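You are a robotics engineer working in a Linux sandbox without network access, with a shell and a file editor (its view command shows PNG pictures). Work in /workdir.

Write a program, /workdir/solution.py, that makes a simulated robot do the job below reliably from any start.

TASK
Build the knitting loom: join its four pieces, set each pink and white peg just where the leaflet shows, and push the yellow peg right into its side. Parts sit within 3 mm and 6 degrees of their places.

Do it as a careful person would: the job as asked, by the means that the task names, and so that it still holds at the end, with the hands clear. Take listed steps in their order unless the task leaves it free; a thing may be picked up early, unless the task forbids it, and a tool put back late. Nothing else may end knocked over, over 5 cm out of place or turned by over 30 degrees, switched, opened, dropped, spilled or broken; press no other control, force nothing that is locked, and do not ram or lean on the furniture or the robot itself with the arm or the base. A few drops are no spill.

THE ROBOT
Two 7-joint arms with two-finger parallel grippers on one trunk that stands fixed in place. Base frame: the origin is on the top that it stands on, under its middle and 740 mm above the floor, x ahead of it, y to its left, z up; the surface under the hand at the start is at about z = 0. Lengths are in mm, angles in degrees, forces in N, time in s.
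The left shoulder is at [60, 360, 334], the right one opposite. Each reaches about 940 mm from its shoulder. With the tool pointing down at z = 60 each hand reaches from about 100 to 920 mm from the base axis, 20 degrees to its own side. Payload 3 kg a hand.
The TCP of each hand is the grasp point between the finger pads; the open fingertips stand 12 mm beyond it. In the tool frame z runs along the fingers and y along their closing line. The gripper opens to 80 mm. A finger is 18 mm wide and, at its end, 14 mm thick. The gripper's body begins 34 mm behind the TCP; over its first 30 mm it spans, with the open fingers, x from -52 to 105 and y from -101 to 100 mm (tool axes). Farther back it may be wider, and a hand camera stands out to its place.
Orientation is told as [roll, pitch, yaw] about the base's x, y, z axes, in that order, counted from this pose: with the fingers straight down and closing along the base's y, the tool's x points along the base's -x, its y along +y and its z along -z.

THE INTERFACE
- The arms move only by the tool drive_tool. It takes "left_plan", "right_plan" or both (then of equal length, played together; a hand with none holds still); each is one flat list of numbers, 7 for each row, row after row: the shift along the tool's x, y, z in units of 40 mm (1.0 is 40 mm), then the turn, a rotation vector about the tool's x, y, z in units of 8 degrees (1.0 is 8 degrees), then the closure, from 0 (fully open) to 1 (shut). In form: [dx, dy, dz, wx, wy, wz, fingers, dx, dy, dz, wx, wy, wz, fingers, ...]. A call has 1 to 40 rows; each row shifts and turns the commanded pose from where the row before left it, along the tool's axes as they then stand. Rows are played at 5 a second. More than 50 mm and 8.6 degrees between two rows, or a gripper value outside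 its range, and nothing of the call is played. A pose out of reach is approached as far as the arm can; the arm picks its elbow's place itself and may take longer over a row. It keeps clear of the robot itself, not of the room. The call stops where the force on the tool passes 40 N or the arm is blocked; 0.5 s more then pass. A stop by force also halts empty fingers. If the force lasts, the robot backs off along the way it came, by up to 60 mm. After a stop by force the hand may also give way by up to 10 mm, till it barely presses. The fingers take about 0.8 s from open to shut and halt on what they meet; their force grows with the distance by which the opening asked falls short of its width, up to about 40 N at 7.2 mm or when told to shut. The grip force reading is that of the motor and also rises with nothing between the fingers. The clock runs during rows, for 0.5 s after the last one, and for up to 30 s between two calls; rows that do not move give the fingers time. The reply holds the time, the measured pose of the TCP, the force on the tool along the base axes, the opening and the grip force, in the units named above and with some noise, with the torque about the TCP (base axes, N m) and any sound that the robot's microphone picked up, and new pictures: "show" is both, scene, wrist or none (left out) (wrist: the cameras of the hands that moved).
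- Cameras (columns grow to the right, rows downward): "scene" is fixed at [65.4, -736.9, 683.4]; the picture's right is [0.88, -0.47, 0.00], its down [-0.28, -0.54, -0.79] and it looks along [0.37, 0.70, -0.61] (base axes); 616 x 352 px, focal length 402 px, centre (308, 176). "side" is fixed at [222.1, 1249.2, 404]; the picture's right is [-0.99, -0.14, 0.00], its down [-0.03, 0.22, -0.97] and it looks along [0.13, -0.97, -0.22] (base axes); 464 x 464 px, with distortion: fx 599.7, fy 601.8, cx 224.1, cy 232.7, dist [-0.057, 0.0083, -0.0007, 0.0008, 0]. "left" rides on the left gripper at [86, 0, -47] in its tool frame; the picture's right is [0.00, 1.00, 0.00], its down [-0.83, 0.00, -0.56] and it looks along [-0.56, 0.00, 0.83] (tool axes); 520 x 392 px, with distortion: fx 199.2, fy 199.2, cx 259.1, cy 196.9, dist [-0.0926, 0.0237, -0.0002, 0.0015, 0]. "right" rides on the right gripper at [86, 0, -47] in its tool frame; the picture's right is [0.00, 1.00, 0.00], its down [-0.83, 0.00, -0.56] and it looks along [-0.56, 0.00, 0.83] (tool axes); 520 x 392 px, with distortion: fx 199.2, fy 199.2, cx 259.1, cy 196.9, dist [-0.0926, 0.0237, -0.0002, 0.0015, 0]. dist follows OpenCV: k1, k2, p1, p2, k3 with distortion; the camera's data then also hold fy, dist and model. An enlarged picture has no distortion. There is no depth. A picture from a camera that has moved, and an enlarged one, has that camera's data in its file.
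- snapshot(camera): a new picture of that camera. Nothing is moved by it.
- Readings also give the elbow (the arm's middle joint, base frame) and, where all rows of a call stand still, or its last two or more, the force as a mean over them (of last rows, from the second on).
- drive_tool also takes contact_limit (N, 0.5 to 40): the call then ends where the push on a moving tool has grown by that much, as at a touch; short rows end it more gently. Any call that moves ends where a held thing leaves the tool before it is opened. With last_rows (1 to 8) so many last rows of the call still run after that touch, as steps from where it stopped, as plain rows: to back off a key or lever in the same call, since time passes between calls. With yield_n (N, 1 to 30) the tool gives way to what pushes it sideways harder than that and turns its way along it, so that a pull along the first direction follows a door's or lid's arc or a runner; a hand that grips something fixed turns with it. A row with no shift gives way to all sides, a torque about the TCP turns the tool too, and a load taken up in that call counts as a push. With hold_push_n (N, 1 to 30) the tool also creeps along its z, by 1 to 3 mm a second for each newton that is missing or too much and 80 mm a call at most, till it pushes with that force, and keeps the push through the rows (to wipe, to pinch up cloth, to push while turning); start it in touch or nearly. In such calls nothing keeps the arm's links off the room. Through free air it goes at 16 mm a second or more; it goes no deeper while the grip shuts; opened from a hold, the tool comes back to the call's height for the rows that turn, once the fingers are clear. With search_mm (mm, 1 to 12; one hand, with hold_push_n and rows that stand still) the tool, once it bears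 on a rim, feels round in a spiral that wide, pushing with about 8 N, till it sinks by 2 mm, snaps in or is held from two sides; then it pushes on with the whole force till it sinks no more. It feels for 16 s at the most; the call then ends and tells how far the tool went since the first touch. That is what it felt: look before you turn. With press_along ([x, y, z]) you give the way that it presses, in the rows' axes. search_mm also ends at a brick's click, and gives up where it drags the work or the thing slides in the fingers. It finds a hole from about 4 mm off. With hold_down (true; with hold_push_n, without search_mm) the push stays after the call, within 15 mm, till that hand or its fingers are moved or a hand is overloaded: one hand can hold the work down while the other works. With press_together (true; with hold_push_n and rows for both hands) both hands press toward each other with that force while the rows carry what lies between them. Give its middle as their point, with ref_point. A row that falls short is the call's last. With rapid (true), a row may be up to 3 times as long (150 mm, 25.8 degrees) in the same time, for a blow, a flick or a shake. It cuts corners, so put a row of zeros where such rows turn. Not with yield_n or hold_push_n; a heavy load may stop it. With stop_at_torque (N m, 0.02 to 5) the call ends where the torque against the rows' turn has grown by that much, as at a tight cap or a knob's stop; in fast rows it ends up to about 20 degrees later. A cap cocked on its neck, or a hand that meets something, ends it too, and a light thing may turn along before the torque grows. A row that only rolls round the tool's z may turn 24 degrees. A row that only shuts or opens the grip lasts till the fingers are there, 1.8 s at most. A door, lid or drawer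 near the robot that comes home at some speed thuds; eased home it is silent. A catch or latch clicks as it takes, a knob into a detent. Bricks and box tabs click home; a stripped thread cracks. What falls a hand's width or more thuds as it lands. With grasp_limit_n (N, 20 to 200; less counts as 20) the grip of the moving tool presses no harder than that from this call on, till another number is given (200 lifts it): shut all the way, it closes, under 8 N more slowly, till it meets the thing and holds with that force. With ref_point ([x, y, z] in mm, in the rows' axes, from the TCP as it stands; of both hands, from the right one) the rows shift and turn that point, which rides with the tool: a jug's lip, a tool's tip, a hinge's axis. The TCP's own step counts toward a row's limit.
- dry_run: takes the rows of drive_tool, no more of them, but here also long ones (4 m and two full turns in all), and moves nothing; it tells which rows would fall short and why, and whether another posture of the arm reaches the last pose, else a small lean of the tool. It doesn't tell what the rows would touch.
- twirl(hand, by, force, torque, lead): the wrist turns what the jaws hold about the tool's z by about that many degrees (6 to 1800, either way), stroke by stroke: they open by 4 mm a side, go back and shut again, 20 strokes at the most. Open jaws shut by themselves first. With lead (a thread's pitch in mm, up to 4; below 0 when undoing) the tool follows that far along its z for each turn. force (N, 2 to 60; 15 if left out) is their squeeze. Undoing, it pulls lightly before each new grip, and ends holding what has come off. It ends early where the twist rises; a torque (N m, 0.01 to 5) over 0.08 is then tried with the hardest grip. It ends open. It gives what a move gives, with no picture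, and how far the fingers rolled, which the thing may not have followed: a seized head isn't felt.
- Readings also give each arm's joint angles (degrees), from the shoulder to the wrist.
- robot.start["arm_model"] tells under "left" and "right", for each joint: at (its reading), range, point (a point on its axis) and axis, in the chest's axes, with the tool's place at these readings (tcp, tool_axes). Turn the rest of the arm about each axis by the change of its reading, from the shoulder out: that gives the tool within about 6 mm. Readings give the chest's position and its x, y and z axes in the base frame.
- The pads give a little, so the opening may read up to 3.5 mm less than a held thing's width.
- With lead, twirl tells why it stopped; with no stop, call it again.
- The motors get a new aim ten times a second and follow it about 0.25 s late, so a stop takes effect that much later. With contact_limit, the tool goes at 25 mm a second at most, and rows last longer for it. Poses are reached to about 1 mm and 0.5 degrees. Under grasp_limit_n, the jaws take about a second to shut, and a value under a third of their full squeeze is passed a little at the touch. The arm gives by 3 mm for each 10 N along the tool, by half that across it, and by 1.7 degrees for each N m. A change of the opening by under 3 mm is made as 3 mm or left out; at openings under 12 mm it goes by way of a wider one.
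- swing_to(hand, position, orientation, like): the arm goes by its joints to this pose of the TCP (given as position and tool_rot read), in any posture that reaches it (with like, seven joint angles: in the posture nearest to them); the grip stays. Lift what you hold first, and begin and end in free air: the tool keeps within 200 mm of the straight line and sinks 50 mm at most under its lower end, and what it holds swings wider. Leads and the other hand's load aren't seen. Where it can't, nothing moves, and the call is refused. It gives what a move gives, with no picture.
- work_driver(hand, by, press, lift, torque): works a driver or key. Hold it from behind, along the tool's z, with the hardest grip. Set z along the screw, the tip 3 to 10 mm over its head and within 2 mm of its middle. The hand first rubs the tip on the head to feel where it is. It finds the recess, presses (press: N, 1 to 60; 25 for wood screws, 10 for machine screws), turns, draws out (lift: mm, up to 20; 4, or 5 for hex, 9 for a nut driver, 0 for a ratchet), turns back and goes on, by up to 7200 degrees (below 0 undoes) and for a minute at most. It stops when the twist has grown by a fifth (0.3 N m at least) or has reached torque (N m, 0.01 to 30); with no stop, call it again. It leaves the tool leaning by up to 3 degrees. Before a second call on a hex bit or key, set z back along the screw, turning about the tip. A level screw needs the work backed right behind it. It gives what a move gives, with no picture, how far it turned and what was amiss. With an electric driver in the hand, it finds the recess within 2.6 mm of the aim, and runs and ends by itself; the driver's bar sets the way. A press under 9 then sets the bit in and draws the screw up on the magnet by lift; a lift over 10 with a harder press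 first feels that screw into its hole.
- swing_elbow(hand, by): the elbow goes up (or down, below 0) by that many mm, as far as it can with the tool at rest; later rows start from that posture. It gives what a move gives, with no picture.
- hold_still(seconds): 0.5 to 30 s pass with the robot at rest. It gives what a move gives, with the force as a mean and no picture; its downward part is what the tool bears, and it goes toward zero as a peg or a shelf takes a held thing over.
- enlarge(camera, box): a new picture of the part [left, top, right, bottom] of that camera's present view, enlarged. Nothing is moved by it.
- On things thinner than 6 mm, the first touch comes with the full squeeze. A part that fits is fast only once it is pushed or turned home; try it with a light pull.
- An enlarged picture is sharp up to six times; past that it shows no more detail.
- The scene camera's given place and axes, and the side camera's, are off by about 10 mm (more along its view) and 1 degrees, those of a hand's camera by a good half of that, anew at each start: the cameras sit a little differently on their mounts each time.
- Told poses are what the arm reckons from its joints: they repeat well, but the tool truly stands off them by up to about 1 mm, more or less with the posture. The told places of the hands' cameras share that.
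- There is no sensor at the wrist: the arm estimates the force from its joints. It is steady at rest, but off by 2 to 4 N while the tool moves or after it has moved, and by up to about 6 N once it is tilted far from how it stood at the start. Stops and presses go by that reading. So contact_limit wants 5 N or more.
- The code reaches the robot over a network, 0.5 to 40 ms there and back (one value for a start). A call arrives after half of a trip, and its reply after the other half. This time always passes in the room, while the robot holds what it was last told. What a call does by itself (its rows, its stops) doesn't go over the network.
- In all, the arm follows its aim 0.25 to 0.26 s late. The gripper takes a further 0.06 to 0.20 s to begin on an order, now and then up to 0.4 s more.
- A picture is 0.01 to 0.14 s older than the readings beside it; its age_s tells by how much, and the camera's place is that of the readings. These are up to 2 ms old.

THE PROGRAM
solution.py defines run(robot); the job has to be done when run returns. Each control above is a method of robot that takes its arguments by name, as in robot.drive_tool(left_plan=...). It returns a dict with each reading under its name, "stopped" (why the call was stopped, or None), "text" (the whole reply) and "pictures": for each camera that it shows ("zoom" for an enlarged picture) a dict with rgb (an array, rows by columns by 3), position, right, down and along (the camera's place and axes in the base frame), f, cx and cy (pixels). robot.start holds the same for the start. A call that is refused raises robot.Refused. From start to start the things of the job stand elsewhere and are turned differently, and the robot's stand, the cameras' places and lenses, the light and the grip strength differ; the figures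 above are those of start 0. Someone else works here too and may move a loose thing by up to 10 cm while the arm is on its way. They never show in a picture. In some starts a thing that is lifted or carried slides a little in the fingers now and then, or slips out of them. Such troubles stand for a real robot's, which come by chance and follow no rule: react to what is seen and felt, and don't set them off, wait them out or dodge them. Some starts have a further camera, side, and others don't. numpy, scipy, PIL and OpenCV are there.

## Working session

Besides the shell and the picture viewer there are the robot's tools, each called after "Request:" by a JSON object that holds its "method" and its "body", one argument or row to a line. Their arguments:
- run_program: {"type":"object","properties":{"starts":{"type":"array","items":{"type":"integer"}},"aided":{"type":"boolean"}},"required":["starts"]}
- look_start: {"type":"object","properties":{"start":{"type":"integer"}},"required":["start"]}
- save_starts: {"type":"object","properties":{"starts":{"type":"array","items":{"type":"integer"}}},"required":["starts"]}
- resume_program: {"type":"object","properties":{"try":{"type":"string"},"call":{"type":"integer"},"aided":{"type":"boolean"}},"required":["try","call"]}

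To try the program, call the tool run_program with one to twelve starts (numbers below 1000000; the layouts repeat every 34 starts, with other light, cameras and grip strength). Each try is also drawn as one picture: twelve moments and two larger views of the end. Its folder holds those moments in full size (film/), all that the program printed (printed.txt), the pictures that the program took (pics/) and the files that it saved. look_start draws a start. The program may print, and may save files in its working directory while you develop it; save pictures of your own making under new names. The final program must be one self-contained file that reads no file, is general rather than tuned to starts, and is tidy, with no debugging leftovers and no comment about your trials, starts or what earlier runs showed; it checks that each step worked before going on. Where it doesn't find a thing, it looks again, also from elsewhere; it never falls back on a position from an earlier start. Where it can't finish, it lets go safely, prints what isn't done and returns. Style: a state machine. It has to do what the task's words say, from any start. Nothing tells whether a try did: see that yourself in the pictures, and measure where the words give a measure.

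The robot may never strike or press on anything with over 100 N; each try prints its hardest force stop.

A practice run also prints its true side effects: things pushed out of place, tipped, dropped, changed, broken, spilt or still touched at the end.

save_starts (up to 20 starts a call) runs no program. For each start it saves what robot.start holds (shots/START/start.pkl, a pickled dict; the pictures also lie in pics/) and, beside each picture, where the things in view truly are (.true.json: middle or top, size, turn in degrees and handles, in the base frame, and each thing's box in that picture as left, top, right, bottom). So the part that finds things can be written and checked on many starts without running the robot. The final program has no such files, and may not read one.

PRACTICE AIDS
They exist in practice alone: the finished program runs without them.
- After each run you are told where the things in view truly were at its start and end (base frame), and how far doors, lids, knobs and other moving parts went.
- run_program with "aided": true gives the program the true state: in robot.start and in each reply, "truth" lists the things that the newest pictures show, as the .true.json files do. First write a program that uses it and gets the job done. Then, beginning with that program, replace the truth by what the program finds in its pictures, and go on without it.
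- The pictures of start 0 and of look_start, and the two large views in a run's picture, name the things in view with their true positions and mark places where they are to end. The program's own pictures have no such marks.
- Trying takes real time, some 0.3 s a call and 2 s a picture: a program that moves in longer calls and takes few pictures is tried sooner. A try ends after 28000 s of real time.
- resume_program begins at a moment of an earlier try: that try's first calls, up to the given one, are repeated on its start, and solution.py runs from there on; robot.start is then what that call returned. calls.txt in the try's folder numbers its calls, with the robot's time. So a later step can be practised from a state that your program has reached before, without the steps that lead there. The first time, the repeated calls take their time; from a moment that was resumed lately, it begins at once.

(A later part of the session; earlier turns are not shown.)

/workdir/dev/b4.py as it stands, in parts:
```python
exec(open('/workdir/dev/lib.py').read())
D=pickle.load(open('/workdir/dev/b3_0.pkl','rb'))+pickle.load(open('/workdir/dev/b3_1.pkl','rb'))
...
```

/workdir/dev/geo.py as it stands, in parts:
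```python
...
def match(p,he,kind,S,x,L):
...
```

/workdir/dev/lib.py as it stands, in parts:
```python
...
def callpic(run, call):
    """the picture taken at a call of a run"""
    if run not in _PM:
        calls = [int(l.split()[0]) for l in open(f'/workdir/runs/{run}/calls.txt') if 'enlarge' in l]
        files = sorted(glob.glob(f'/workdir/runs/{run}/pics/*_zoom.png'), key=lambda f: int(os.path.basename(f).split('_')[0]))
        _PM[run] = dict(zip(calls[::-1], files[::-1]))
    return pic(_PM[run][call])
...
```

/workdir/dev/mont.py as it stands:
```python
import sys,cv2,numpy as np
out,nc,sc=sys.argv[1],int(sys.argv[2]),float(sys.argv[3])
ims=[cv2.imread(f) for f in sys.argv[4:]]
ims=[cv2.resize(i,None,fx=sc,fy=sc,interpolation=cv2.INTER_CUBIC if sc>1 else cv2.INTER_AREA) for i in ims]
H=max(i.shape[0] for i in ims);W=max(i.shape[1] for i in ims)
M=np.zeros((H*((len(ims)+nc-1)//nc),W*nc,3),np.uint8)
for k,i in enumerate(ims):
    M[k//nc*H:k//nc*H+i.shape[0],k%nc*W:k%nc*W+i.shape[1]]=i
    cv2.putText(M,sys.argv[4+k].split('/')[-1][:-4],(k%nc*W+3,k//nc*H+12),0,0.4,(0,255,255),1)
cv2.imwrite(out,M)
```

View /tmp/m.jpg

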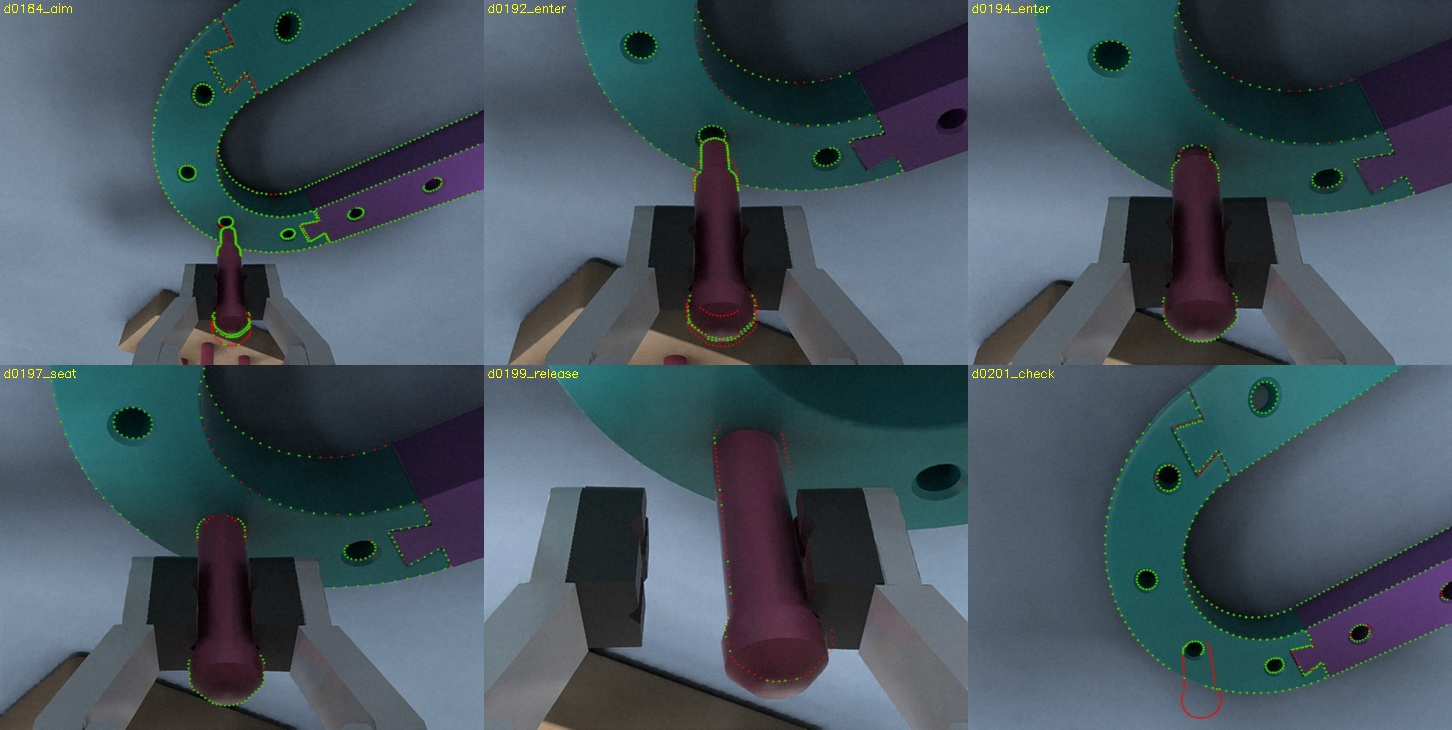

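```bash
cd /workdir/runs/038_start77 && cat ../../dev/lib.py; sed -n 200,260p calls.txt | awk '{printf "%s:%s ", $1, $4}'; ls pics | sed -n 30,75p | tr '\n' ' '; cat printed.txt; ls film
```

```text
import sys, json, glob, os
from PIL import Image
exec(open('/workdir/dev/sol.py').read()); exec(open('/workdir/dev/tail.py').read())
DEV.log = sys.stdout; DEV.state = 'survey'
def pic(path):
    d = json.load(open(path[:-4] + '.json')); d['rgb'] = np.array(Image.open(path).convert('RGB')); return d
def load(name):
    class U(pickle.Unpickler):
        def persistent_load(s, k): return None if k == 'robot' else _G[k]
        def find_class(s, m, n): return globals()[n] if m == '<run_path>' else super().find_class(m, n)
    return U(open(name, 'rb')).load()[0]
_PM = {}
def callpic(run, call):
    """the picture taken at a call of a run"""
    if run not in _PM:
        calls = [int(l.split()[0]) for l in open(f'/workdir/runs/{run}/calls.txt') if 'enlarge' in l]
        files = sorted(glob.glob(f'/workdir/runs/{run}/pics/*_zoom.png'), key=lambda f: int(os.path.basename(f).split('_')[0]))
        _PM[run] = dict(zip(calls[::-1], files[::-1]))
    return pic(_PM[run][call])
def before(run, call, state):
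    fs = sorted(glob.glob(f'/workdir/runs/{run}/st*_{state}.pkl'))
    return load([x for x in fs if int(x.split('/st')[-1][:4]) < call][-1])
200:drive_tool 201:enlarge 202:drive_tool 203:drive_tool 204:drive_tool 205:swing_to 206:drive_tool 207:swing_to 208:enlarge 209:enlarge 210:enlarge 211:enlarge 212:swing_to 213:enlarge 214:enlarge 215:enlarge 216:enlarge 217:swing_to 218:enlarge 219:enlarge 220:enlarge 221:enlarge 222:swing_to 223:enlarge 224:enlarge 225:enlarge 226:enlarge 227:swing_to 228:enlarge 229:enlarge 230:enlarge 231:enlarge 232:swing_to 233:drive_tool 234:swing_to 235:enlarge 236:enlarge 237:enlarge 238:enlarge 239:swing_to 240:enlarge 241:enlarge 242:enlarge 243:enlarge 244:swing_to 245:enlarge 246:enlarge 247:enlarge 248:enlarge 249:swing_to 250:enlarge 251:enlarge 252:enlarge 253:enlarge 254:swing_to 255:drive_tool 256:swing_to 257:enlarge 258:enlarge 259:enlarge 260:enlarge 021_zoom.png 022_zoom.json 022_zoom.png 024_zoom.json 024_zoom.png 025_zoom.json 025_zoom.png 026_zoom.json 026_zoom.png 027_zoom.json 027_zoom.png 030_zoom.json 030_zoom.png 031_zoom.json 031_zoom.png 032_zoom.json 032_zoom.png 033_zoom.json 033_zoom.png 038_zoom.json 038_zoom.png 039_zoom.json 039_zoom.png 040_zoom.json 040_zoom.png 041_zoom.json 041_zoom.png 043_zoom.json 043_zoom.png 044_zoom.json 044_zoom.png 045_zoom.json 045_zoom.png 046_zoom.json 046_zoom.png 048_zoom.json 048_zoom.png 049_zoom.json 049_zoom.png 050_zoom.json 050_zoom.png 051_zoom.json 051_zoom.png 054_zoom.json 054_zoom.png 055_zoom.json call 201 CHECK: the pink peg is not where it was
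call 448 CHOOSE: no pink peg is to be seen
call 597 CHOOSE: no pink peg is to be seen
call 744 CHOOSE: no pink peg is to be seen
Not done: white peg 1, white peg 2, white peg 3, white peg 4, white peg 5, pink peg 6, white peg 6, white peg 7, yellow peg
tasks 12 setbacks 4 calls 744 clock 1029.2 real 2366
00_0s.png
01_24s.png
02_89s.png
03_120s.png
04_154s.png
05_198s.png
06_276s.png
07_342s.png
08_472s.png
09_580s.png
10_853s.png
11_1029s.png
```

```bash
cd /workdir && cat > /tmp/t1.py <<'E'
exec(open('/workdir/dev/lib.py').read())
run='038_start77'
ims=[]
for c in list(range(235,239))+list(range(240,244))+list(range(245,249))+list(range(250,254)):
    im=np.array(callpic(run,c)['rgb'])[...,::-1].copy(); im=cv2.resize(im,None,fx=.7,fy=.7); cv2.putText(im,str(c),(5,20),0,.7,(0,255,255),2); ims.append(im)
cv2.imwrite('/tmp/m.jpg',np.vstack([np.hstack(ims[k:k+4]) for k in range(0,16,4)]))
E
python /tmp/t1.py
```

```text
(no output)
```

View /tmp/m.jpg

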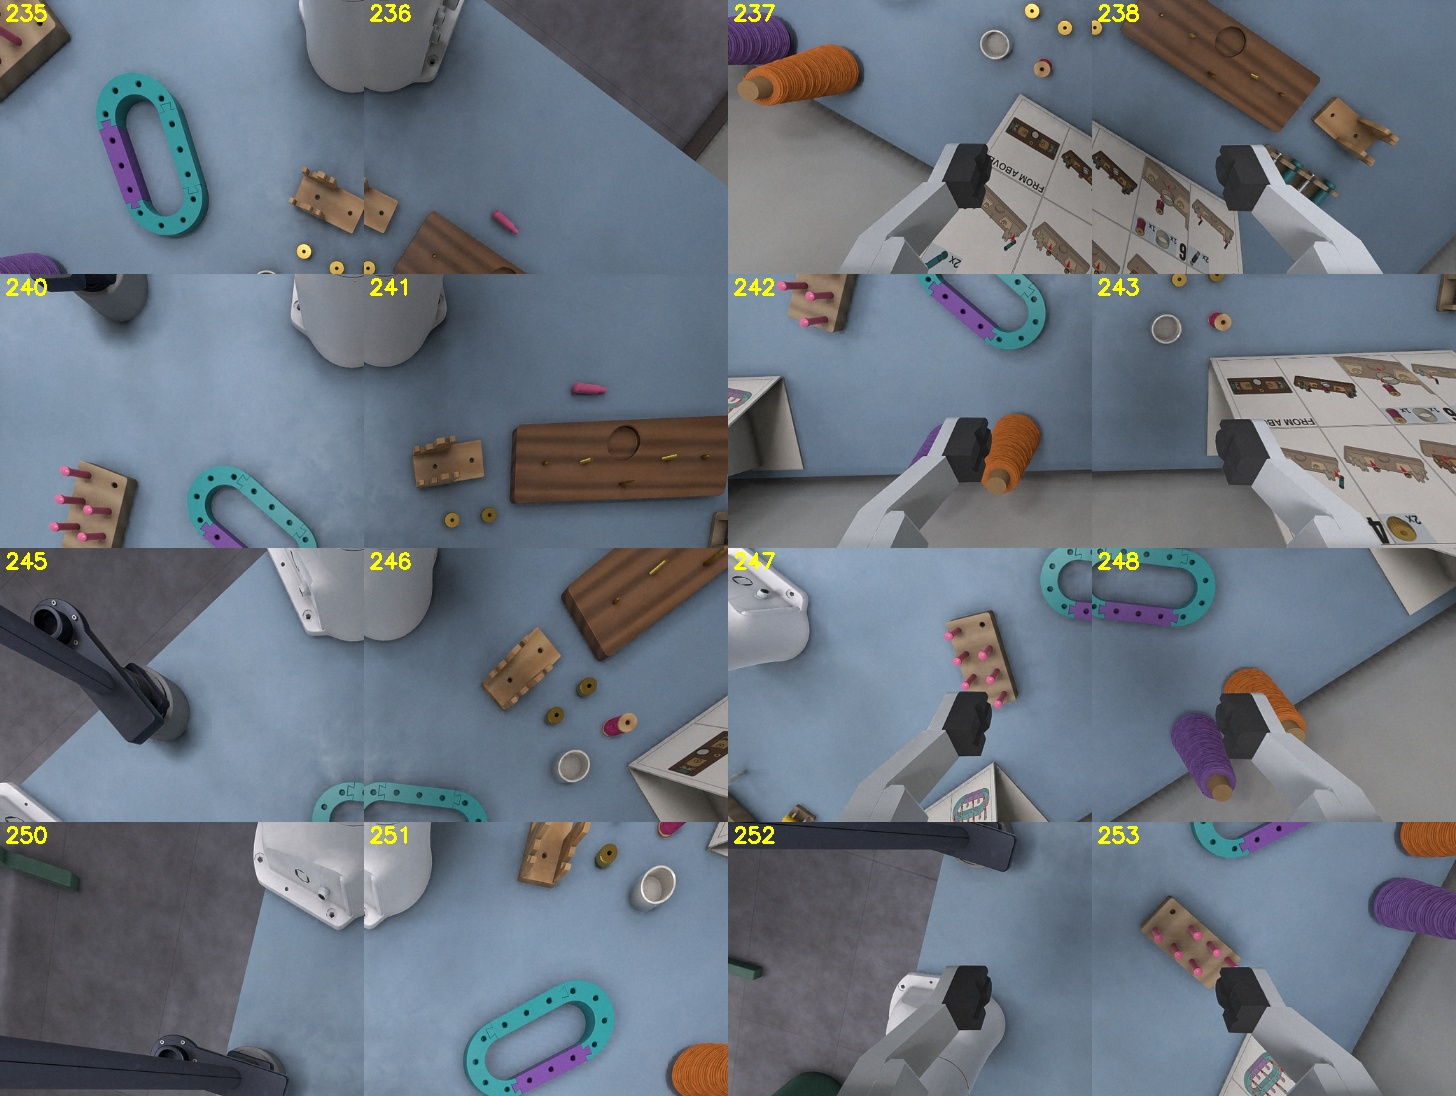

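```bash
cd /workdir && python - <<'E'
import glob,re,numpy as np
rows=[]
for f in sorted(glob.glob('runs/03[4-8]*/log.txt')):
    L=open(f).read().splitlines(); st=''; task=''
    for l in L:
        if re.match('[A-Z_]+ call',l): st=l.split()[0]
        if l.startswith('  task'): task=l
        if st=='RELEASE' and l.startswith('      fit') and ' T ' in l:
            m=re.search(r'fit (\d+) T (\w+) r (\S+) q (\S+) n (\d+) \[(.*?)\] \[(.*?)\]',l)
            d=np.array(m[6].split(),float); r=np.array(m[7].split(),float)
            rows.append((f[5:-8],int(m[1]),m[2],float(m[4]),int(m[5]),d,r,task.split('->')[1][:14]))
        if l.startswith('  rock'): print(f,'rock',rows[-1][:5])
print(len(rows))
for r in rows:
    if r[3]<0.62 or abs(r[5][1])>1.5: print(*r)
print(np.percentile([r[3] for r in rows],[1,5,25,50]))
E
```

```text
runs/037_start48/log.txt rock ('037_start44', 628, 'yellow', 0.58, 76)
runs/037_start48/log.txt rock ('037_start44', 628, 'yellow', 0.58, 76)
runs/037_start48/log.txt rock ('037_start44', 628, 'yellow', 0.58, 76)
runs/037_start48/log.txt rock ('037_start44', 628, 'yellow', 0.58, 76)
206
036_start25 117 white 0.47 156 [-0.42  0.18  0.2 ] [ 1.09  2.22 -0.18]  spot [  60. -
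037_start37 452 white 0.56 108 [-0.4  -0.48 -1.79] [-0.3   0.19 -0.22]  white peg 1 [
037_start37 544 white 0.51 95 [ 0.26  0.17 -1.74] [0.64 1.01 1.06]  white peg 3 [
037_start37 691 yellow 0.4 63 [ 0.59 -1.36  3.16] [ 0.84 -1.55  3.9 ]  yellow peg [4
037_start37 707 yellow 0.13 38 [ 0.39 -4.33  0.04] [0.12 0.47 1.31]  yellow peg [4
037_start43 397 white 0.43 108 [ 0.51  0.45 -0.18] [-1.04  0.75  0.14]  white peg 5 [
037_start43 422 white 0.49 106 [-0.63  0.11 -1.55] [-0.95 -0.67 -0.7 ]  white peg 1 [
037_start43 471 white 0.35 109 [ 0.76  0.5  -2.2 ] [-1.39  0.7  -0.06]  white peg 4 [
037_start43 494 white 0.53 108 [-0.09  0.13 -1.04] [-0.62 -0.05  0.02]  white peg 7 [
037_start44 241 pink 0.6 96 [-0.34  0.01  0.52] [-0.2  -2.51  0.12]  pink peg 7 [2
037_start44 382 pink 0.55 96 [-1.07  0.06  1.93] [ 0.28  3.93 -0.1 ]  pink peg 1 [2
037_start44 453 white 0.61 109 [-0.42  0.16  0.12] [0.55 1.28 0.12]  white peg 7 [
037_start44 562 white 0.25 108 [-0.3  -0.82 -1.4 ] [ 2.99 -1.64  0.86]  white peg 5 [
037_start44 628 yellow 0.58 76 [ 0.43 -1.38  1.92] [-0.59 -0.29  4.04]  yellow peg [3
037_start48 416 white 0.42 107 [ 0.42  0.08 -0.21] [ 0.2   0.89 -1.06]  white peg 6 [
037_start48 460 white 0.4 105 [ 0.11  0.61 -1.26] [-1.29 -0.32 -0.16]  white peg 5 [
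037_start48 483 white 0.39 95 [ 0.14  0.63 -1.03] [-1.93  0.76 -0.13]  white peg 4 [
037_start48 633 white 0.54 156 [-0.12 -0.03  0.38] [-0.58  2.54 -0.26]  spot [ 150. -
037_start48 657 white 0.33 107 [-0.17  0.42 -2.08] [-2.53 -0.4   0.16]  white peg 3 [
037_start56 402 pink 0.46 95 [-0.18  1.32  0.5 ] [-3.17  0.14 -0.54]  pink peg 2 [3
037_start56 476 pink 0.51 92 [-0.2   0.78 -1.01] [-2.14  0.49 -0.37]  pink peg 5 [4
037_start56 497 pink 0.58 72 [0.26 0.02 0.33] [-0.75  0.54  0.91]  pink peg 6 [4
037_start56 748 white 0.48 155 [ 1.3   0.32 -0.82] [ 0.08 -0.57 -0.27]  spot [330. -9
037_start56 853 yellow 0.49 92 [-0.09 -1.12  2.9 ] [-0.73  0.12  3.22]  yellow peg [3
037_start57 527 white 0.6 93 [0.39 0.1  0.68] [-0.27  0.19  0.41]  white peg 3 [
037_start57 620 white 0.59 95 [ 0.86 -0.12 -0.41] [0.68 0.23 0.25]  white peg 7 [
037_start57 662 white 0.49 90 [-0.48 -0.55  0.7 ] [-0.05  1.29  0.15]  white peg 2 [
037_start57 714 white 0.43 92 [ 0.35 -0.71 -0.37] [ 2.06  1.39 -0.  ]  white peg 1 [
037_start57 811 white 0.55 93 [0.92 0.31 1.12] [-0.76  0.24  0.11]  white peg 6 [
037_start63 563 white 0.38 106 [ 0.12  1.06 -0.11] [-3.46  1.77  0.06]  white peg 3 [
037_start63 588 yellow 0.54 91 [ 0.18 -0.58  1.59] [ 0.12 -1.89  1.49]  yellow peg [3
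038_start45 561 yellow 0.47 72 [2.18 0.06 4.48] [-0.21  0.46 -3.38]  yellow peg [3
038_start60 569 yellow 0.52 87 [-0.17 -0.41  1.38] [ 0.63 -2.38  1.39]  yellow peg [3
038_start75 437 white 0.6 107 [ 0.42 -0.23 -0.24] [ 0.26 -0.85  0.84]  white peg 1 [
038_start75 512 white 0.37 156 [-0.87  0.72  0.96] [ 0.58  1.23 -1.1 ]  spot [ 390. -
038_start77 199 pink 0.23 75 [1.78 5.97 1.56] [ 3.42  1.97 -0.13]  pink peg 7 [3
038_start90 344 pink 0.5 96 [0.55 0.45 0.05] [-0.89  0.6  -0.07]  pink peg 4 [4
038_start90 415 pink 0.59 73 [ 0.2  -1.56  0.24] [4.16 0.49 1.63]  pink peg 5 [4
038_start90 541 white 0.35 102 [ 1.33 -0.17  2.84] [-1.01  1.27  0.16]  white peg 5 [
038_start90 655 yellow 0.48 83 [0.26 1.47 1.96] [ 0.47 -1.52 -4.49]  yellow peg [3
[0.254  0.405  0.6625 0.81  ]
```

```bash
cd /workdir && python dev/sum.py 038_start90; python dev/sum.py 038_start45;  python dev/sum.py 038_start75
```

```text
== 038_start90

   found {'purple_f': 1, 'teal_f': 3, 'wood_f': 3, 'pink': 7, 'white': 7, 'yellow': 1} lying 1 seated 0
   site [405. 555.] -90.0
  56 purple bar l c1.4 L-0/-0 
  77 left bend l c0.2 L-0/-0 
   !! AIM call 87 TROUBLE the teal bend is not seen in the hand
   found {'purple_f': 1, 'teal_f': 3, 'wood_f': 3, 'pink': 7, 'white': 7, 'yellow': 1} lying 1 seated 1
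 144 left bend l c0.4 L-0/-0 e ok 1.51
 171 teal bend>spot r c3.1 L-15/-15 
 190 right bend l c0.0 L-0/0 e ok 1.6
 213 teal bar>spot l c3.5 L15/15 
 228 teal bar l c0.2 L-0/-0 (gap 1.41)e ok 0.74
 253 pink peg 3 l c0.6 L-0/-0 e ok 0.57
 276 pink peg 2 l c0.6 L-0/0 e ok 0.46
 299 pink peg 7 l c2.3 L-1/-0 e ok 0.62
 322 pink peg 4 l c2.3 L15/15 e ok 0.56
 346 pink peg 1 l c2.4 L15/15 e ok 0.2
 371 pink peg 6 l c2.5 L15/15 e ok 0.38
 394 pink peg 5 l c5.8 L40/40 e ok 0.36
 417 white peg 7 l c0.4 L0/0 e ok 1.09
 444 white peg 6 l c0.4 L-0/0 e ok 0.49
 465 white peg 1 l c0.4 L-0/-0 e ok 0.57
 491 white peg 3 l c0.8 L-0/0 e ok 0.99
 513 white peg 5 l c2.9 L-15/-15 e ok 0.35
 543 white peg 4 l c3.1 L-15/-15 e ok 0.22
 571 white peg>spot l c7.0 L29/30 
 587 white peg>spot r c2.7 L48/-40 
 605 white peg 2 l c1.1 L0/0 e ok 0.95
 632 yellow peg l c4.8 L0/-0 e ok 1.61
INSPECT call 657 clock 1006.0 real 2170
PARK call 663 clock 1019.2 real 2181
== 038_start45

   found {'teal_f': 3, 'wood_f': 3, 'purple_f': 1, 'pink': 7, 'white': 7, 'yellow': 1} lying 1 seated 0
   site [420. 195.] -60.0
  56 purple bar r c2.3 L-0/-0 
  74 right bend l c0.2 L-0/-0 e ok 1.18
 107 teal bend>spot l c2.3 L-0/-0 
 123 left bend r c0.1 L-0/0 e ok 0.98
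 148 teal bar r c0.1 L-0/-0 (gap 0.16)e ok 0.35
 176 pink peg 6 r c0.3 L0/-0 e ok 0.45
 198 pink peg 1 r c0.7 L0/0 e ok 0.23
 222 pink peg 3 r c0.6 L0/-0 e ok 0.31
 244 pink peg 2 r c0.7 L0/0 e ok 0.19
 267 pink peg 4 r c0.7 L0/-0 e ok 0.29
 290 pink peg 7 r c0.6 L0/-0 e ok 0.26
 312 pink peg>spot l c1.6 L48/-40 
 330 pink peg 5 l c0.3 L-0/0 e ok 0.24
 354 white peg 1 r c0.3 L-0/0 e ok 0.54
 380 white peg 3 r c0.3 L-0/0 e ok 0.66
 401 white peg 5 r c1.5 L-0/-0 e ok 0.43
 425 white peg 7 r c0.6 L-0/-0 e ok 0.88
 451 white peg 4 r c0.7 L0/0 e ok 0.87
 472 white peg 2 r c0.7 L0/-0 e ok 0.75
 494 white peg>spot r c6.0 L47/47 
 511 white peg 6 r c0.5 L0/0 e ok 0.55
 533 yellow peg r c3.8 L-0/-0 e
   !! CHECK call 562 TROUBLE the loom is not where it was
   found {'wood_f': 3, 'purple_f': 1, 'teal_f': 3, 'pink': 7, 'white': 7, 'yellow': 1} lying 0 seated 14
 616 pink peg>spot l c3.1 L0/-0 
 632 white peg>spot l c2.5 L0/-0 
 649 white peg>spot l c1.5 L-0/-0 
 666 yellow peg>spot l c4.1 L-1/-2 
   !! CHOOSE call 682 TROUBLE found no way to set the teal bar
   found {'wood_f': 3, 'teal_f': 3, 'purple_f': 1, 'pink': 7, 'white': 7, 'yellow': 1} lying 0 seated 15
 733 pink peg 5 l c0.3 L-0/-0 e ok 0.52
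 756 white peg 5 l c0.3 L0/0 e ok 1.02
 778 white peg 4 l c0.4 L0/-0 e ok 0.67
 799 yellow peg l c3.1 L-2/0 e ok 0.41
INSPECT call 820 clock 1161.2 real 2333
PARK call 830 clock 1191.8 real 2355
== 038_start75

   found {'teal_f': 3, 'purple_f': 1, 'wood_f': 3, 'pink': 7, 'white': 7, 'yellow': 1} lying 1 seated 0
   site [450. 195.] 150.0
  57 teal bend>spot l c0.6 L-0/-0 
  73 purple bar l c1.0 L-0/-0 
  91 left bend l c0.1 L-0/-0 e ok 1.07
 120 teal bend>spot r c3.4 L30/30 
 137 right bend r c0.3 L-0/0 e ok 1.71
 163 teal bar l c0.3 L-0/0 (gap -0.1)e ok 0.66
 185 pink peg 4 r c0.3 L0/0 e ok 0.95
 209 pink peg 7 r c0.3 L0/-0 e ok 0.27
 232 pink peg 6 r c0.6 L-0/-0 e ok 0.38
 255 pink peg 2 r c0.6 L-0/0 e ok 0.35
 277 pink peg 3 r c0.7 L-0/0 e ok 0.36
 300 pink peg 5 r c0.6 L-1/0 e ok 0.23
 323 pink peg 1 r c0.7 L-0/0 e ok 0.39
 346 white peg 6 r c0.7 L0/0 e ok 0.6
 367 white peg 4 r c0.7 L0/0 e ok 0.39
 390 white peg 3 r c0.7 L-0/0 e ok 0.53
 415 white peg 1 r c0.7 L0/-0 e ok 0.27
 439 white peg>spot r c3.2 L30/30 
 456 white peg 5 r c0.4 L0/0 e ok 0.37
 477 white peg>spot r c6.8 L15/15 
 494 white peg>spot l c2.0 L48/-40 
 514 white peg 7 l c0.3 L-0/-0 e ok 0.8
 544 white peg>spot r c7.3 L55/55 
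 562 white peg 2 r c0.5 L0/-0 e ok 0.97
 585 yellow peg r c3.8 L-1/0 e ok 0.64
INSPECT call 608 clock 903.9 real 2064
PARK call 618 clock 934.1 real 2083
```

```bash
cd /workdir && awk '/CHOOSE call 533/,/FETCH call 61/' runs/038_start45/log.txt | cut -c1-200 | grep -v 'fit .* T yellow r 2 ' ; cd runs/038_start45;  ls d05[4-6]*
```

```text
CHOOSE call 533 clock 771.4 real 1864
  task yellow peg [ 496. -455.   16.] -> yellow peg [386. 153.  10.] right cost 3.84 pick [-14. 422.  23.  32.  -0.   0.] put [ 59. 583.  17. -28.  -0.  -0.]
FETCH call 534 clock 771.4 real 1864
      fit 537 T yellow r 6 q 1.0 n 133 [-0.01 -0.01 -0.15] [-0.16  0.47  0.09]
      fit 537 T yellow r 6 q 0.51 n 134 [-0.88 -0.3  -0.5 ] [-0.1   0.34  0.14]
      fit 537 T yellow r 6 q 1.0 n 133 [-0.01 -0.01 -0.15] [-0.16  0.47  0.09]
      fit 540 T yellow r 3 q 1.0 n 102 [-0.46 -0.13  0.2 ] [ 0.05 -0.1   0.35]
CARRY call 542 clock 786.3 real 1876
AIM call 543 clock 792.4 real 1884
      fit 544 G purple+teal r 8 q 0.84 n 273 [ 0.08  0.04 -0.38] [-0.01 -0.12 -0.23]
      fit 544 G purple r 2 q 0.95 n 121 [-0.13  0.11 -0.33] [-0.18  0.64  0.29]
ENTER call 544 clock 792.4 real 1885
      fit 546 G purple r 2.5 q 0.87 n 53 [-1.71 -1.87  0.58] [-0.63  0.63 -0.44]
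    meas [ 1.68  0.05 14.38 -0.73  0.27 -0.3 ] F [-1.   0.4  0.2] w 11.1
      fit 548 G purple r 2.5 q 0.83 n 48 [ 0.69 -1.11  0.72] [-0.38  0.48  0.15]
    meas [ 0.32 -1.72 15.84 -0.05 -0.26  0.17] F [0.5 1.  0.3] w 11.1
      fit 550 G purple r 2.5 q 0.91 n 47 [ 0.45 -0.91  0.83] [-0.49  0.5  -0.19]
    meas [ 0.23 -0.88 16.   -0.25 -0.22  0.1 ] F [0.3 1.6 0.1] w 11.1
      fit 552 G purple r 2.5 q 0.82 n 49 [ 0.49 -0.75  0.97] [-0.5   0.45 -0.21]
    meas [ 0.29 -1.76 15.76 -0.45 -0.28  0.04] F [0.3 1.4 0.1] w 11.1
      fit 554 G purple r 2.5 q 0.73 n 49 [0.41 0.46 0.8 ] [-0.2   0.38  0.37]
    meas [-0.63 -0.1  16.56  0.42  0.26  0.19] F [0.3 1.2 0.9] w 11.1
      fit 556 G purple r 2.5 q 0.56 n 48 [3.   1.78 1.21] [-0.3   0.03  0.74]
    meas [-0.33 -0.13  9.48  1.25  0.07 -0.05] F [-0.8 -0.5  1.5] w 11.1
SEAT call 556 clock 803.0 real 1906
      fit 557 G purple r 2.5 q 0.83 n 46 [1.   0.79 0.81] [-0.31  0.47  1.44]
    meas [-0.48 -0.38 10.96  2.63  0.45  0.2 ] F [-0.8 -0.5  1.5] w 11.1
      fit 559 G purple r 2.5 q 0.02 n 46 [0.19 0.13 0.17] [-0.01  0.01  0.  ]
    meas [-0.34 -0.96 -1.46  2.49  0.58  0.17] F [-1.2 -1.1  0.5] w 11.1
RELEASE call 559 clock 806.2 real 1918
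      fit 561 T yellow r 8.45 q 0.47 n 72 [2.18 0.06 4.48] [-0.21  0.46 -3.38]
CHECK call 562 clock 809.5 real 1922
      fit 563 G purple+teal r 8 q 0.07 n 336 [0.81 1.48 0.92] [0.4  0.12 0.91]
  TROUBLE the loom is not where it was
RECOVER call 563 clock 809.5 real 1923
SURVEY call 565 clock 812.3 real 1925
  found {'wood_f': 3, 'purple_f': 1, 'teal_f': 3, 'pink': 7, 'white': 7, 'yellow': 1} lying 0 seated 14
CHOOSE call 616 clock 854.6 real 2002
  task pink peg [474. 232.   7.] -> spot [225.  60.   0.] left cost 3.14 pick [-17. 434.  41. -13.   0.   0.] put [-61. 342.  34. -29.  -0.   0.]
FETCH call 617 clock 854.6 real 2016
d0540_fetch.jpg
d0544_aim.jpg
d0546_enter.jpg
d0548_enter.jpg
d0550_enter.jpg
d0552_enter.jpg
d0554_enter.jpg
d0556_enter.jpg
d0557_seat.jpg
d0559_seat.jpg
d0561_release.jpg
d0563_check.jpg
```

```bash
cd /workdir/runs/038_start45 && python ../../dev/mont.py /tmp/m.jpg 3 0.62 d0544_aim.jpg d0546_enter.jpg d0550_enter.jpg d0554_enter.jpg d0556_enter.jpg d0557_seat.jpg d0559_seat.jpg d0561_release.jpg d0563_check.jpg
```

```text
(no output)
```

View /tmp/m.jpg

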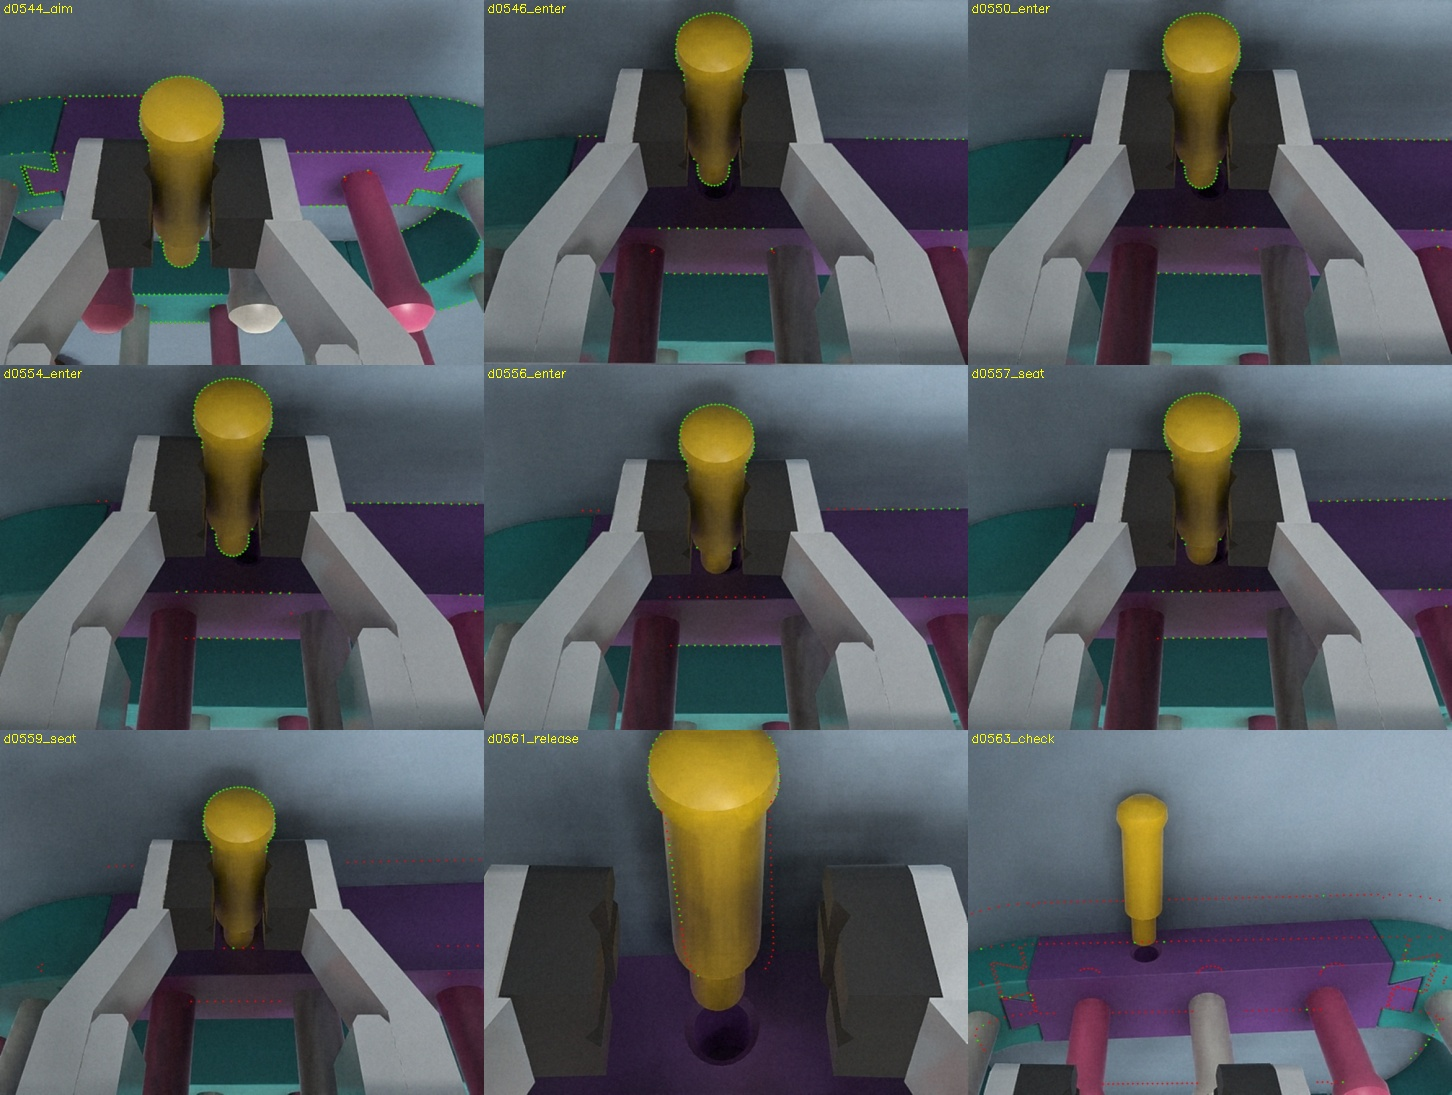

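```bash
cd /workdir && awk '/CHOOSE call 77/,/SURVEY call 9/' runs/038_start90/log.txt | cut -c1-200 | head -30;  awk '/CHOOSE call 154/,/CHOOSE call 182/' runs/038_start60/log.txt | cut -c1-330 | grep -v 'fit .* P teal r 2 '; cd runs; python ../dev/mont.py /tmp/m.jpg 3 0.62 038_start90/d008[3-7]*.jpg 038_start60/d017[6-9]*.jpg 038_start60/d018[0-2]*.jpg
```

```text
CHOOSE call 77 clock 109.2 real 1141
  task teal bend [355.  53.   0.] -> left bend [406. 613.   0.] left cost 0.24 pick [-42. 387.  14.  49.  -0.   0.] put [ 43. 437.  14. -13.  -0.   0.]
FETCH call 78 clock 109.2 real 1142
      fit 81 P teal r 6 q 0.96 n 243 [-0.16 -0.51  0.1 ] [-0.03  0.04  0.02]
      fit 84 P teal r 3 q 0.75 n 157 [-0.37 -0.04 -0.03] [ 0.01  0.02 -0.09]
CARRY call 86 clock 123.3 real 1151
AIM call 87 clock 129.5 real 1157
      fit 88 P teal r 2 q 0.17 n 133 [ 0.84  0.1  -0.54] [1.02 0.41 0.84]
      fit 88 P teal r 2 q 0.1 n 135 [ 0.06  0.54 -0.04] [ 0.59  0.82 -0.01]
      fit 88 P teal r 2 q 0.15 n 143 [-0.41 -0.41  0.49] [-0.1   0.2  -0.31]
      fit 88 P teal r 2 q 0.15 n 143 [-1.15 -0.18  0.33] [0.65 0.16 0.58]
      fit 88 P teal r 9 q 0.43 n 146 [-0.15  0.94 14.68] [-0.17 19.81  0.67]
  TROUBLE the teal bend is not seen in the hand
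RECOVER call 88 clock 129.5 real 1158
    ! 91 drive_tool stopped in row 8 (left hand): the force on the tool changed by as much as was asked; the commanded pose now lies on the row's line, as far along as the tool got  [[0.8, -0.7, -1.2]
SURVEY call 93 clock 142.6 real 1172
CHOOSE call 154 clock 200.3 real 1254
  task teal bar [ 315. -382.    0.] -> teal bar [369.  88.  -0.] left cost 3.03 pick [-70. 776.  14. -63.  -0.   0.] put [-42. 394.  14.  12.   0.  -0.]
FETCH call 158 clock 211.6 real 1261
      fit 162 P teal r 6 q 0.94 n 226 [-0.04 -0.45  0.28] [-0.01  0.1   0.03]
      fit 165 P teal r 3 q 0.77 n 208 [0.3  0.59 0.27] [-0.29  0.    0.12]
CARRY call 166 clock 228.7 real 1274
AIM call 167 clock 233.9 real 1283
      fit 168 P teal r 9 q 0.85 n 174 [ 0.26  0.03 -0.12] [0.13 0.22 0.08]
      fit 168 G purple+teal r 8 q 0.94 n 487 [-0.23 -0.2   0.61] [ 0.09 -0.05  0.1 ]
      fit 168 G teal r 2 q 0.84 n 63 [ 0.35 -0.14  0.45] [-0.02 -0.09  0.31]
      fit 168 G teal r 2 q 0.99 n 178 [-0.01 -0.02  0.59] [ 0.    0.15 -0.12]
  gap error -0.12 [-179.97941598005502, 179.7748601585351]
ENTER call 168 clock 233.9 real 1285
      fit 170 G teal r 2.5 q 0.96 n 78 [ 0.09 -0.13  0.27] [ 0.01  0.07 -0.02]
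    meas [-0.87 -0.19 25.96  0.24  0.14 -0.08] F [0.5 0.2 0.8] w 29.7
      fit 172 G teal r 2.5 q 0.95 n 79 [0.25 0.11 0.5 ] [ 0.05 -0.08  0.12]
    meas [ 0.27  0.34 24.49 -0.01 -0.06 -0.24] F [0.5 0.8 1. ] w 29.7
      fit 174 G teal r 2.5 q 0.96 n 79 [-0.17 -0.1   0.44] [ 0.07  0.06 -0.08]
    meas [ 0.3   0.17 24.54  0.2   0.02 -0.09] F [0.5 0.9 0.7] w 29.7
      fit 176 G teal r 2.5 q 0.9 n 108 [0.26 0.32 0.15] [-0.01  0.08 -0.24]
    meas [-0.28  0.14 13.75  0.21  0.29  0.01] F [-0.1 -0.6 -1. ] w 29.7
SEAT call 176 clock 241.1 real 1298
      fit 177 G teal r 2.5 q 0.9 n 102 [-0.02  0.02  0.16] [0.01 0.03 0.01]
    meas [-0.29  0.12 13.74  0.04  0.24 -0.01] F [-0.1 -0.6 -1. ] w 29.7
      fit 179 P teal r 9 q 0.71 n 195 [ 0.38 -0.2  -0.39] [-0.06 -0.15  0.37]
      fit 179 G teal r 2.5 q 0.73 n 145 [ 0.14 -0.68  0.41] [-0.02  0.04 -0.06]
    meas [ 0.53  0.09  0.34 -0.32  0.26  0.01] F [0.2 0.  3.9] w 29.7
RELEASE call 179 clock 244.6 real 1304
    ! 180 drive_tool stopped in row 1 (left hand): the force on the tool passed its limit at 40 N (the readings are from after the stop); the commanded pose is now the measured one  [[-0.1, 0.3, 0.0], [0.0, -0.9, -0.3]]
CHECK call 181 clock 247.8 real 1307
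      fit 182 G purple+teal r 8 q 0.91 n 662 [-0.22 -0.51  0.22] [ 0.1  -0.09  0.08]
      fit 182 G teal r 2 q 0.85 n 174 [ 0.4  -0.04 -0.01] [ 0.08 -0.08 -0.04]
      fit 182 G teal r 2 q 0.95 n 225 [-0.02 -0.07  0.05] [-0.05 -0.01 -0.08]
      fit 182 P teal r 6 q 0.88 n 213 [ 0.96 -0.84 -0.09] [0.18 0.17 0.12]
  seated teal bar misfit 0.54 [ 0.44  0.14 -0.05]
CHOOSE call 182 clock 247.8 real 1308
```

View /tmp/m.jpg

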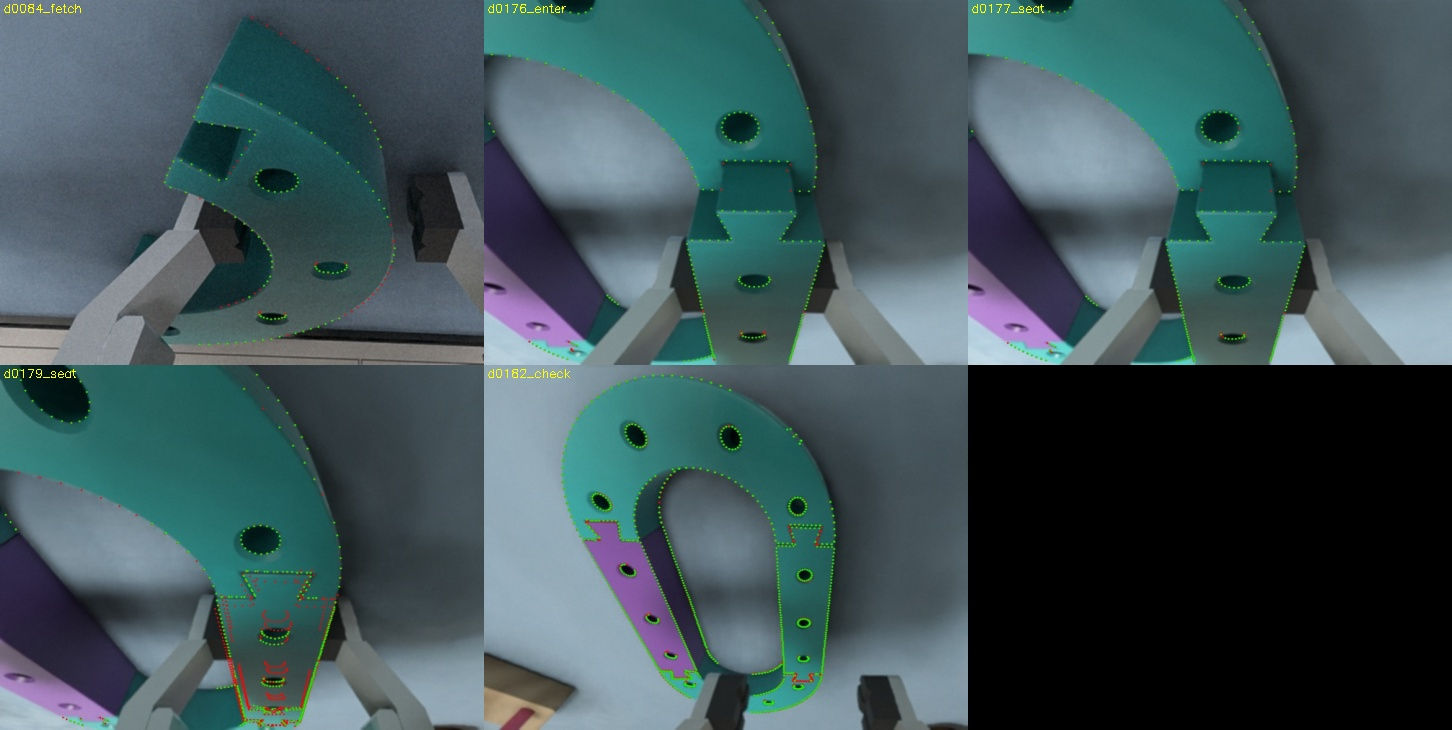

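```bash
cd /workdir && cat > /tmp/t1.py <<'E'
exec(open('/workdir/dev/lib.py').read())
run='038_start90'
ims=[np.array(callpic(run,c)['rgb'])[...,::-1].copy() for c in (81,84,88)]
cv2.imwrite('/tmp/m.jpg',np.vstack([np.hstack(ims), np.hstack([cv2.resize(cv2.imread(f'/workdir/runs/{run}/{n}'),ims[0].shape[1::-1]) for n in ('d0081_fetch.jpg','d0084_fetch.jpg','d0088_aim.jpg')])]))
E
python /tmp/t1.py; sed -n 84,93p runs/038_start90/calls.txt
```

```text
84 120.7 s enlarge
85 121.7 s drive_tool
86 123.3 s drive_tool
87 129.5 s drive_tool
88 129.8 s enlarge
89 131.5 s drive_tool
90 137.2 s drive_tool
91 139.7 s drive_tool
92 141.0 s drive_tool
93 142.6 s drive_tool
```

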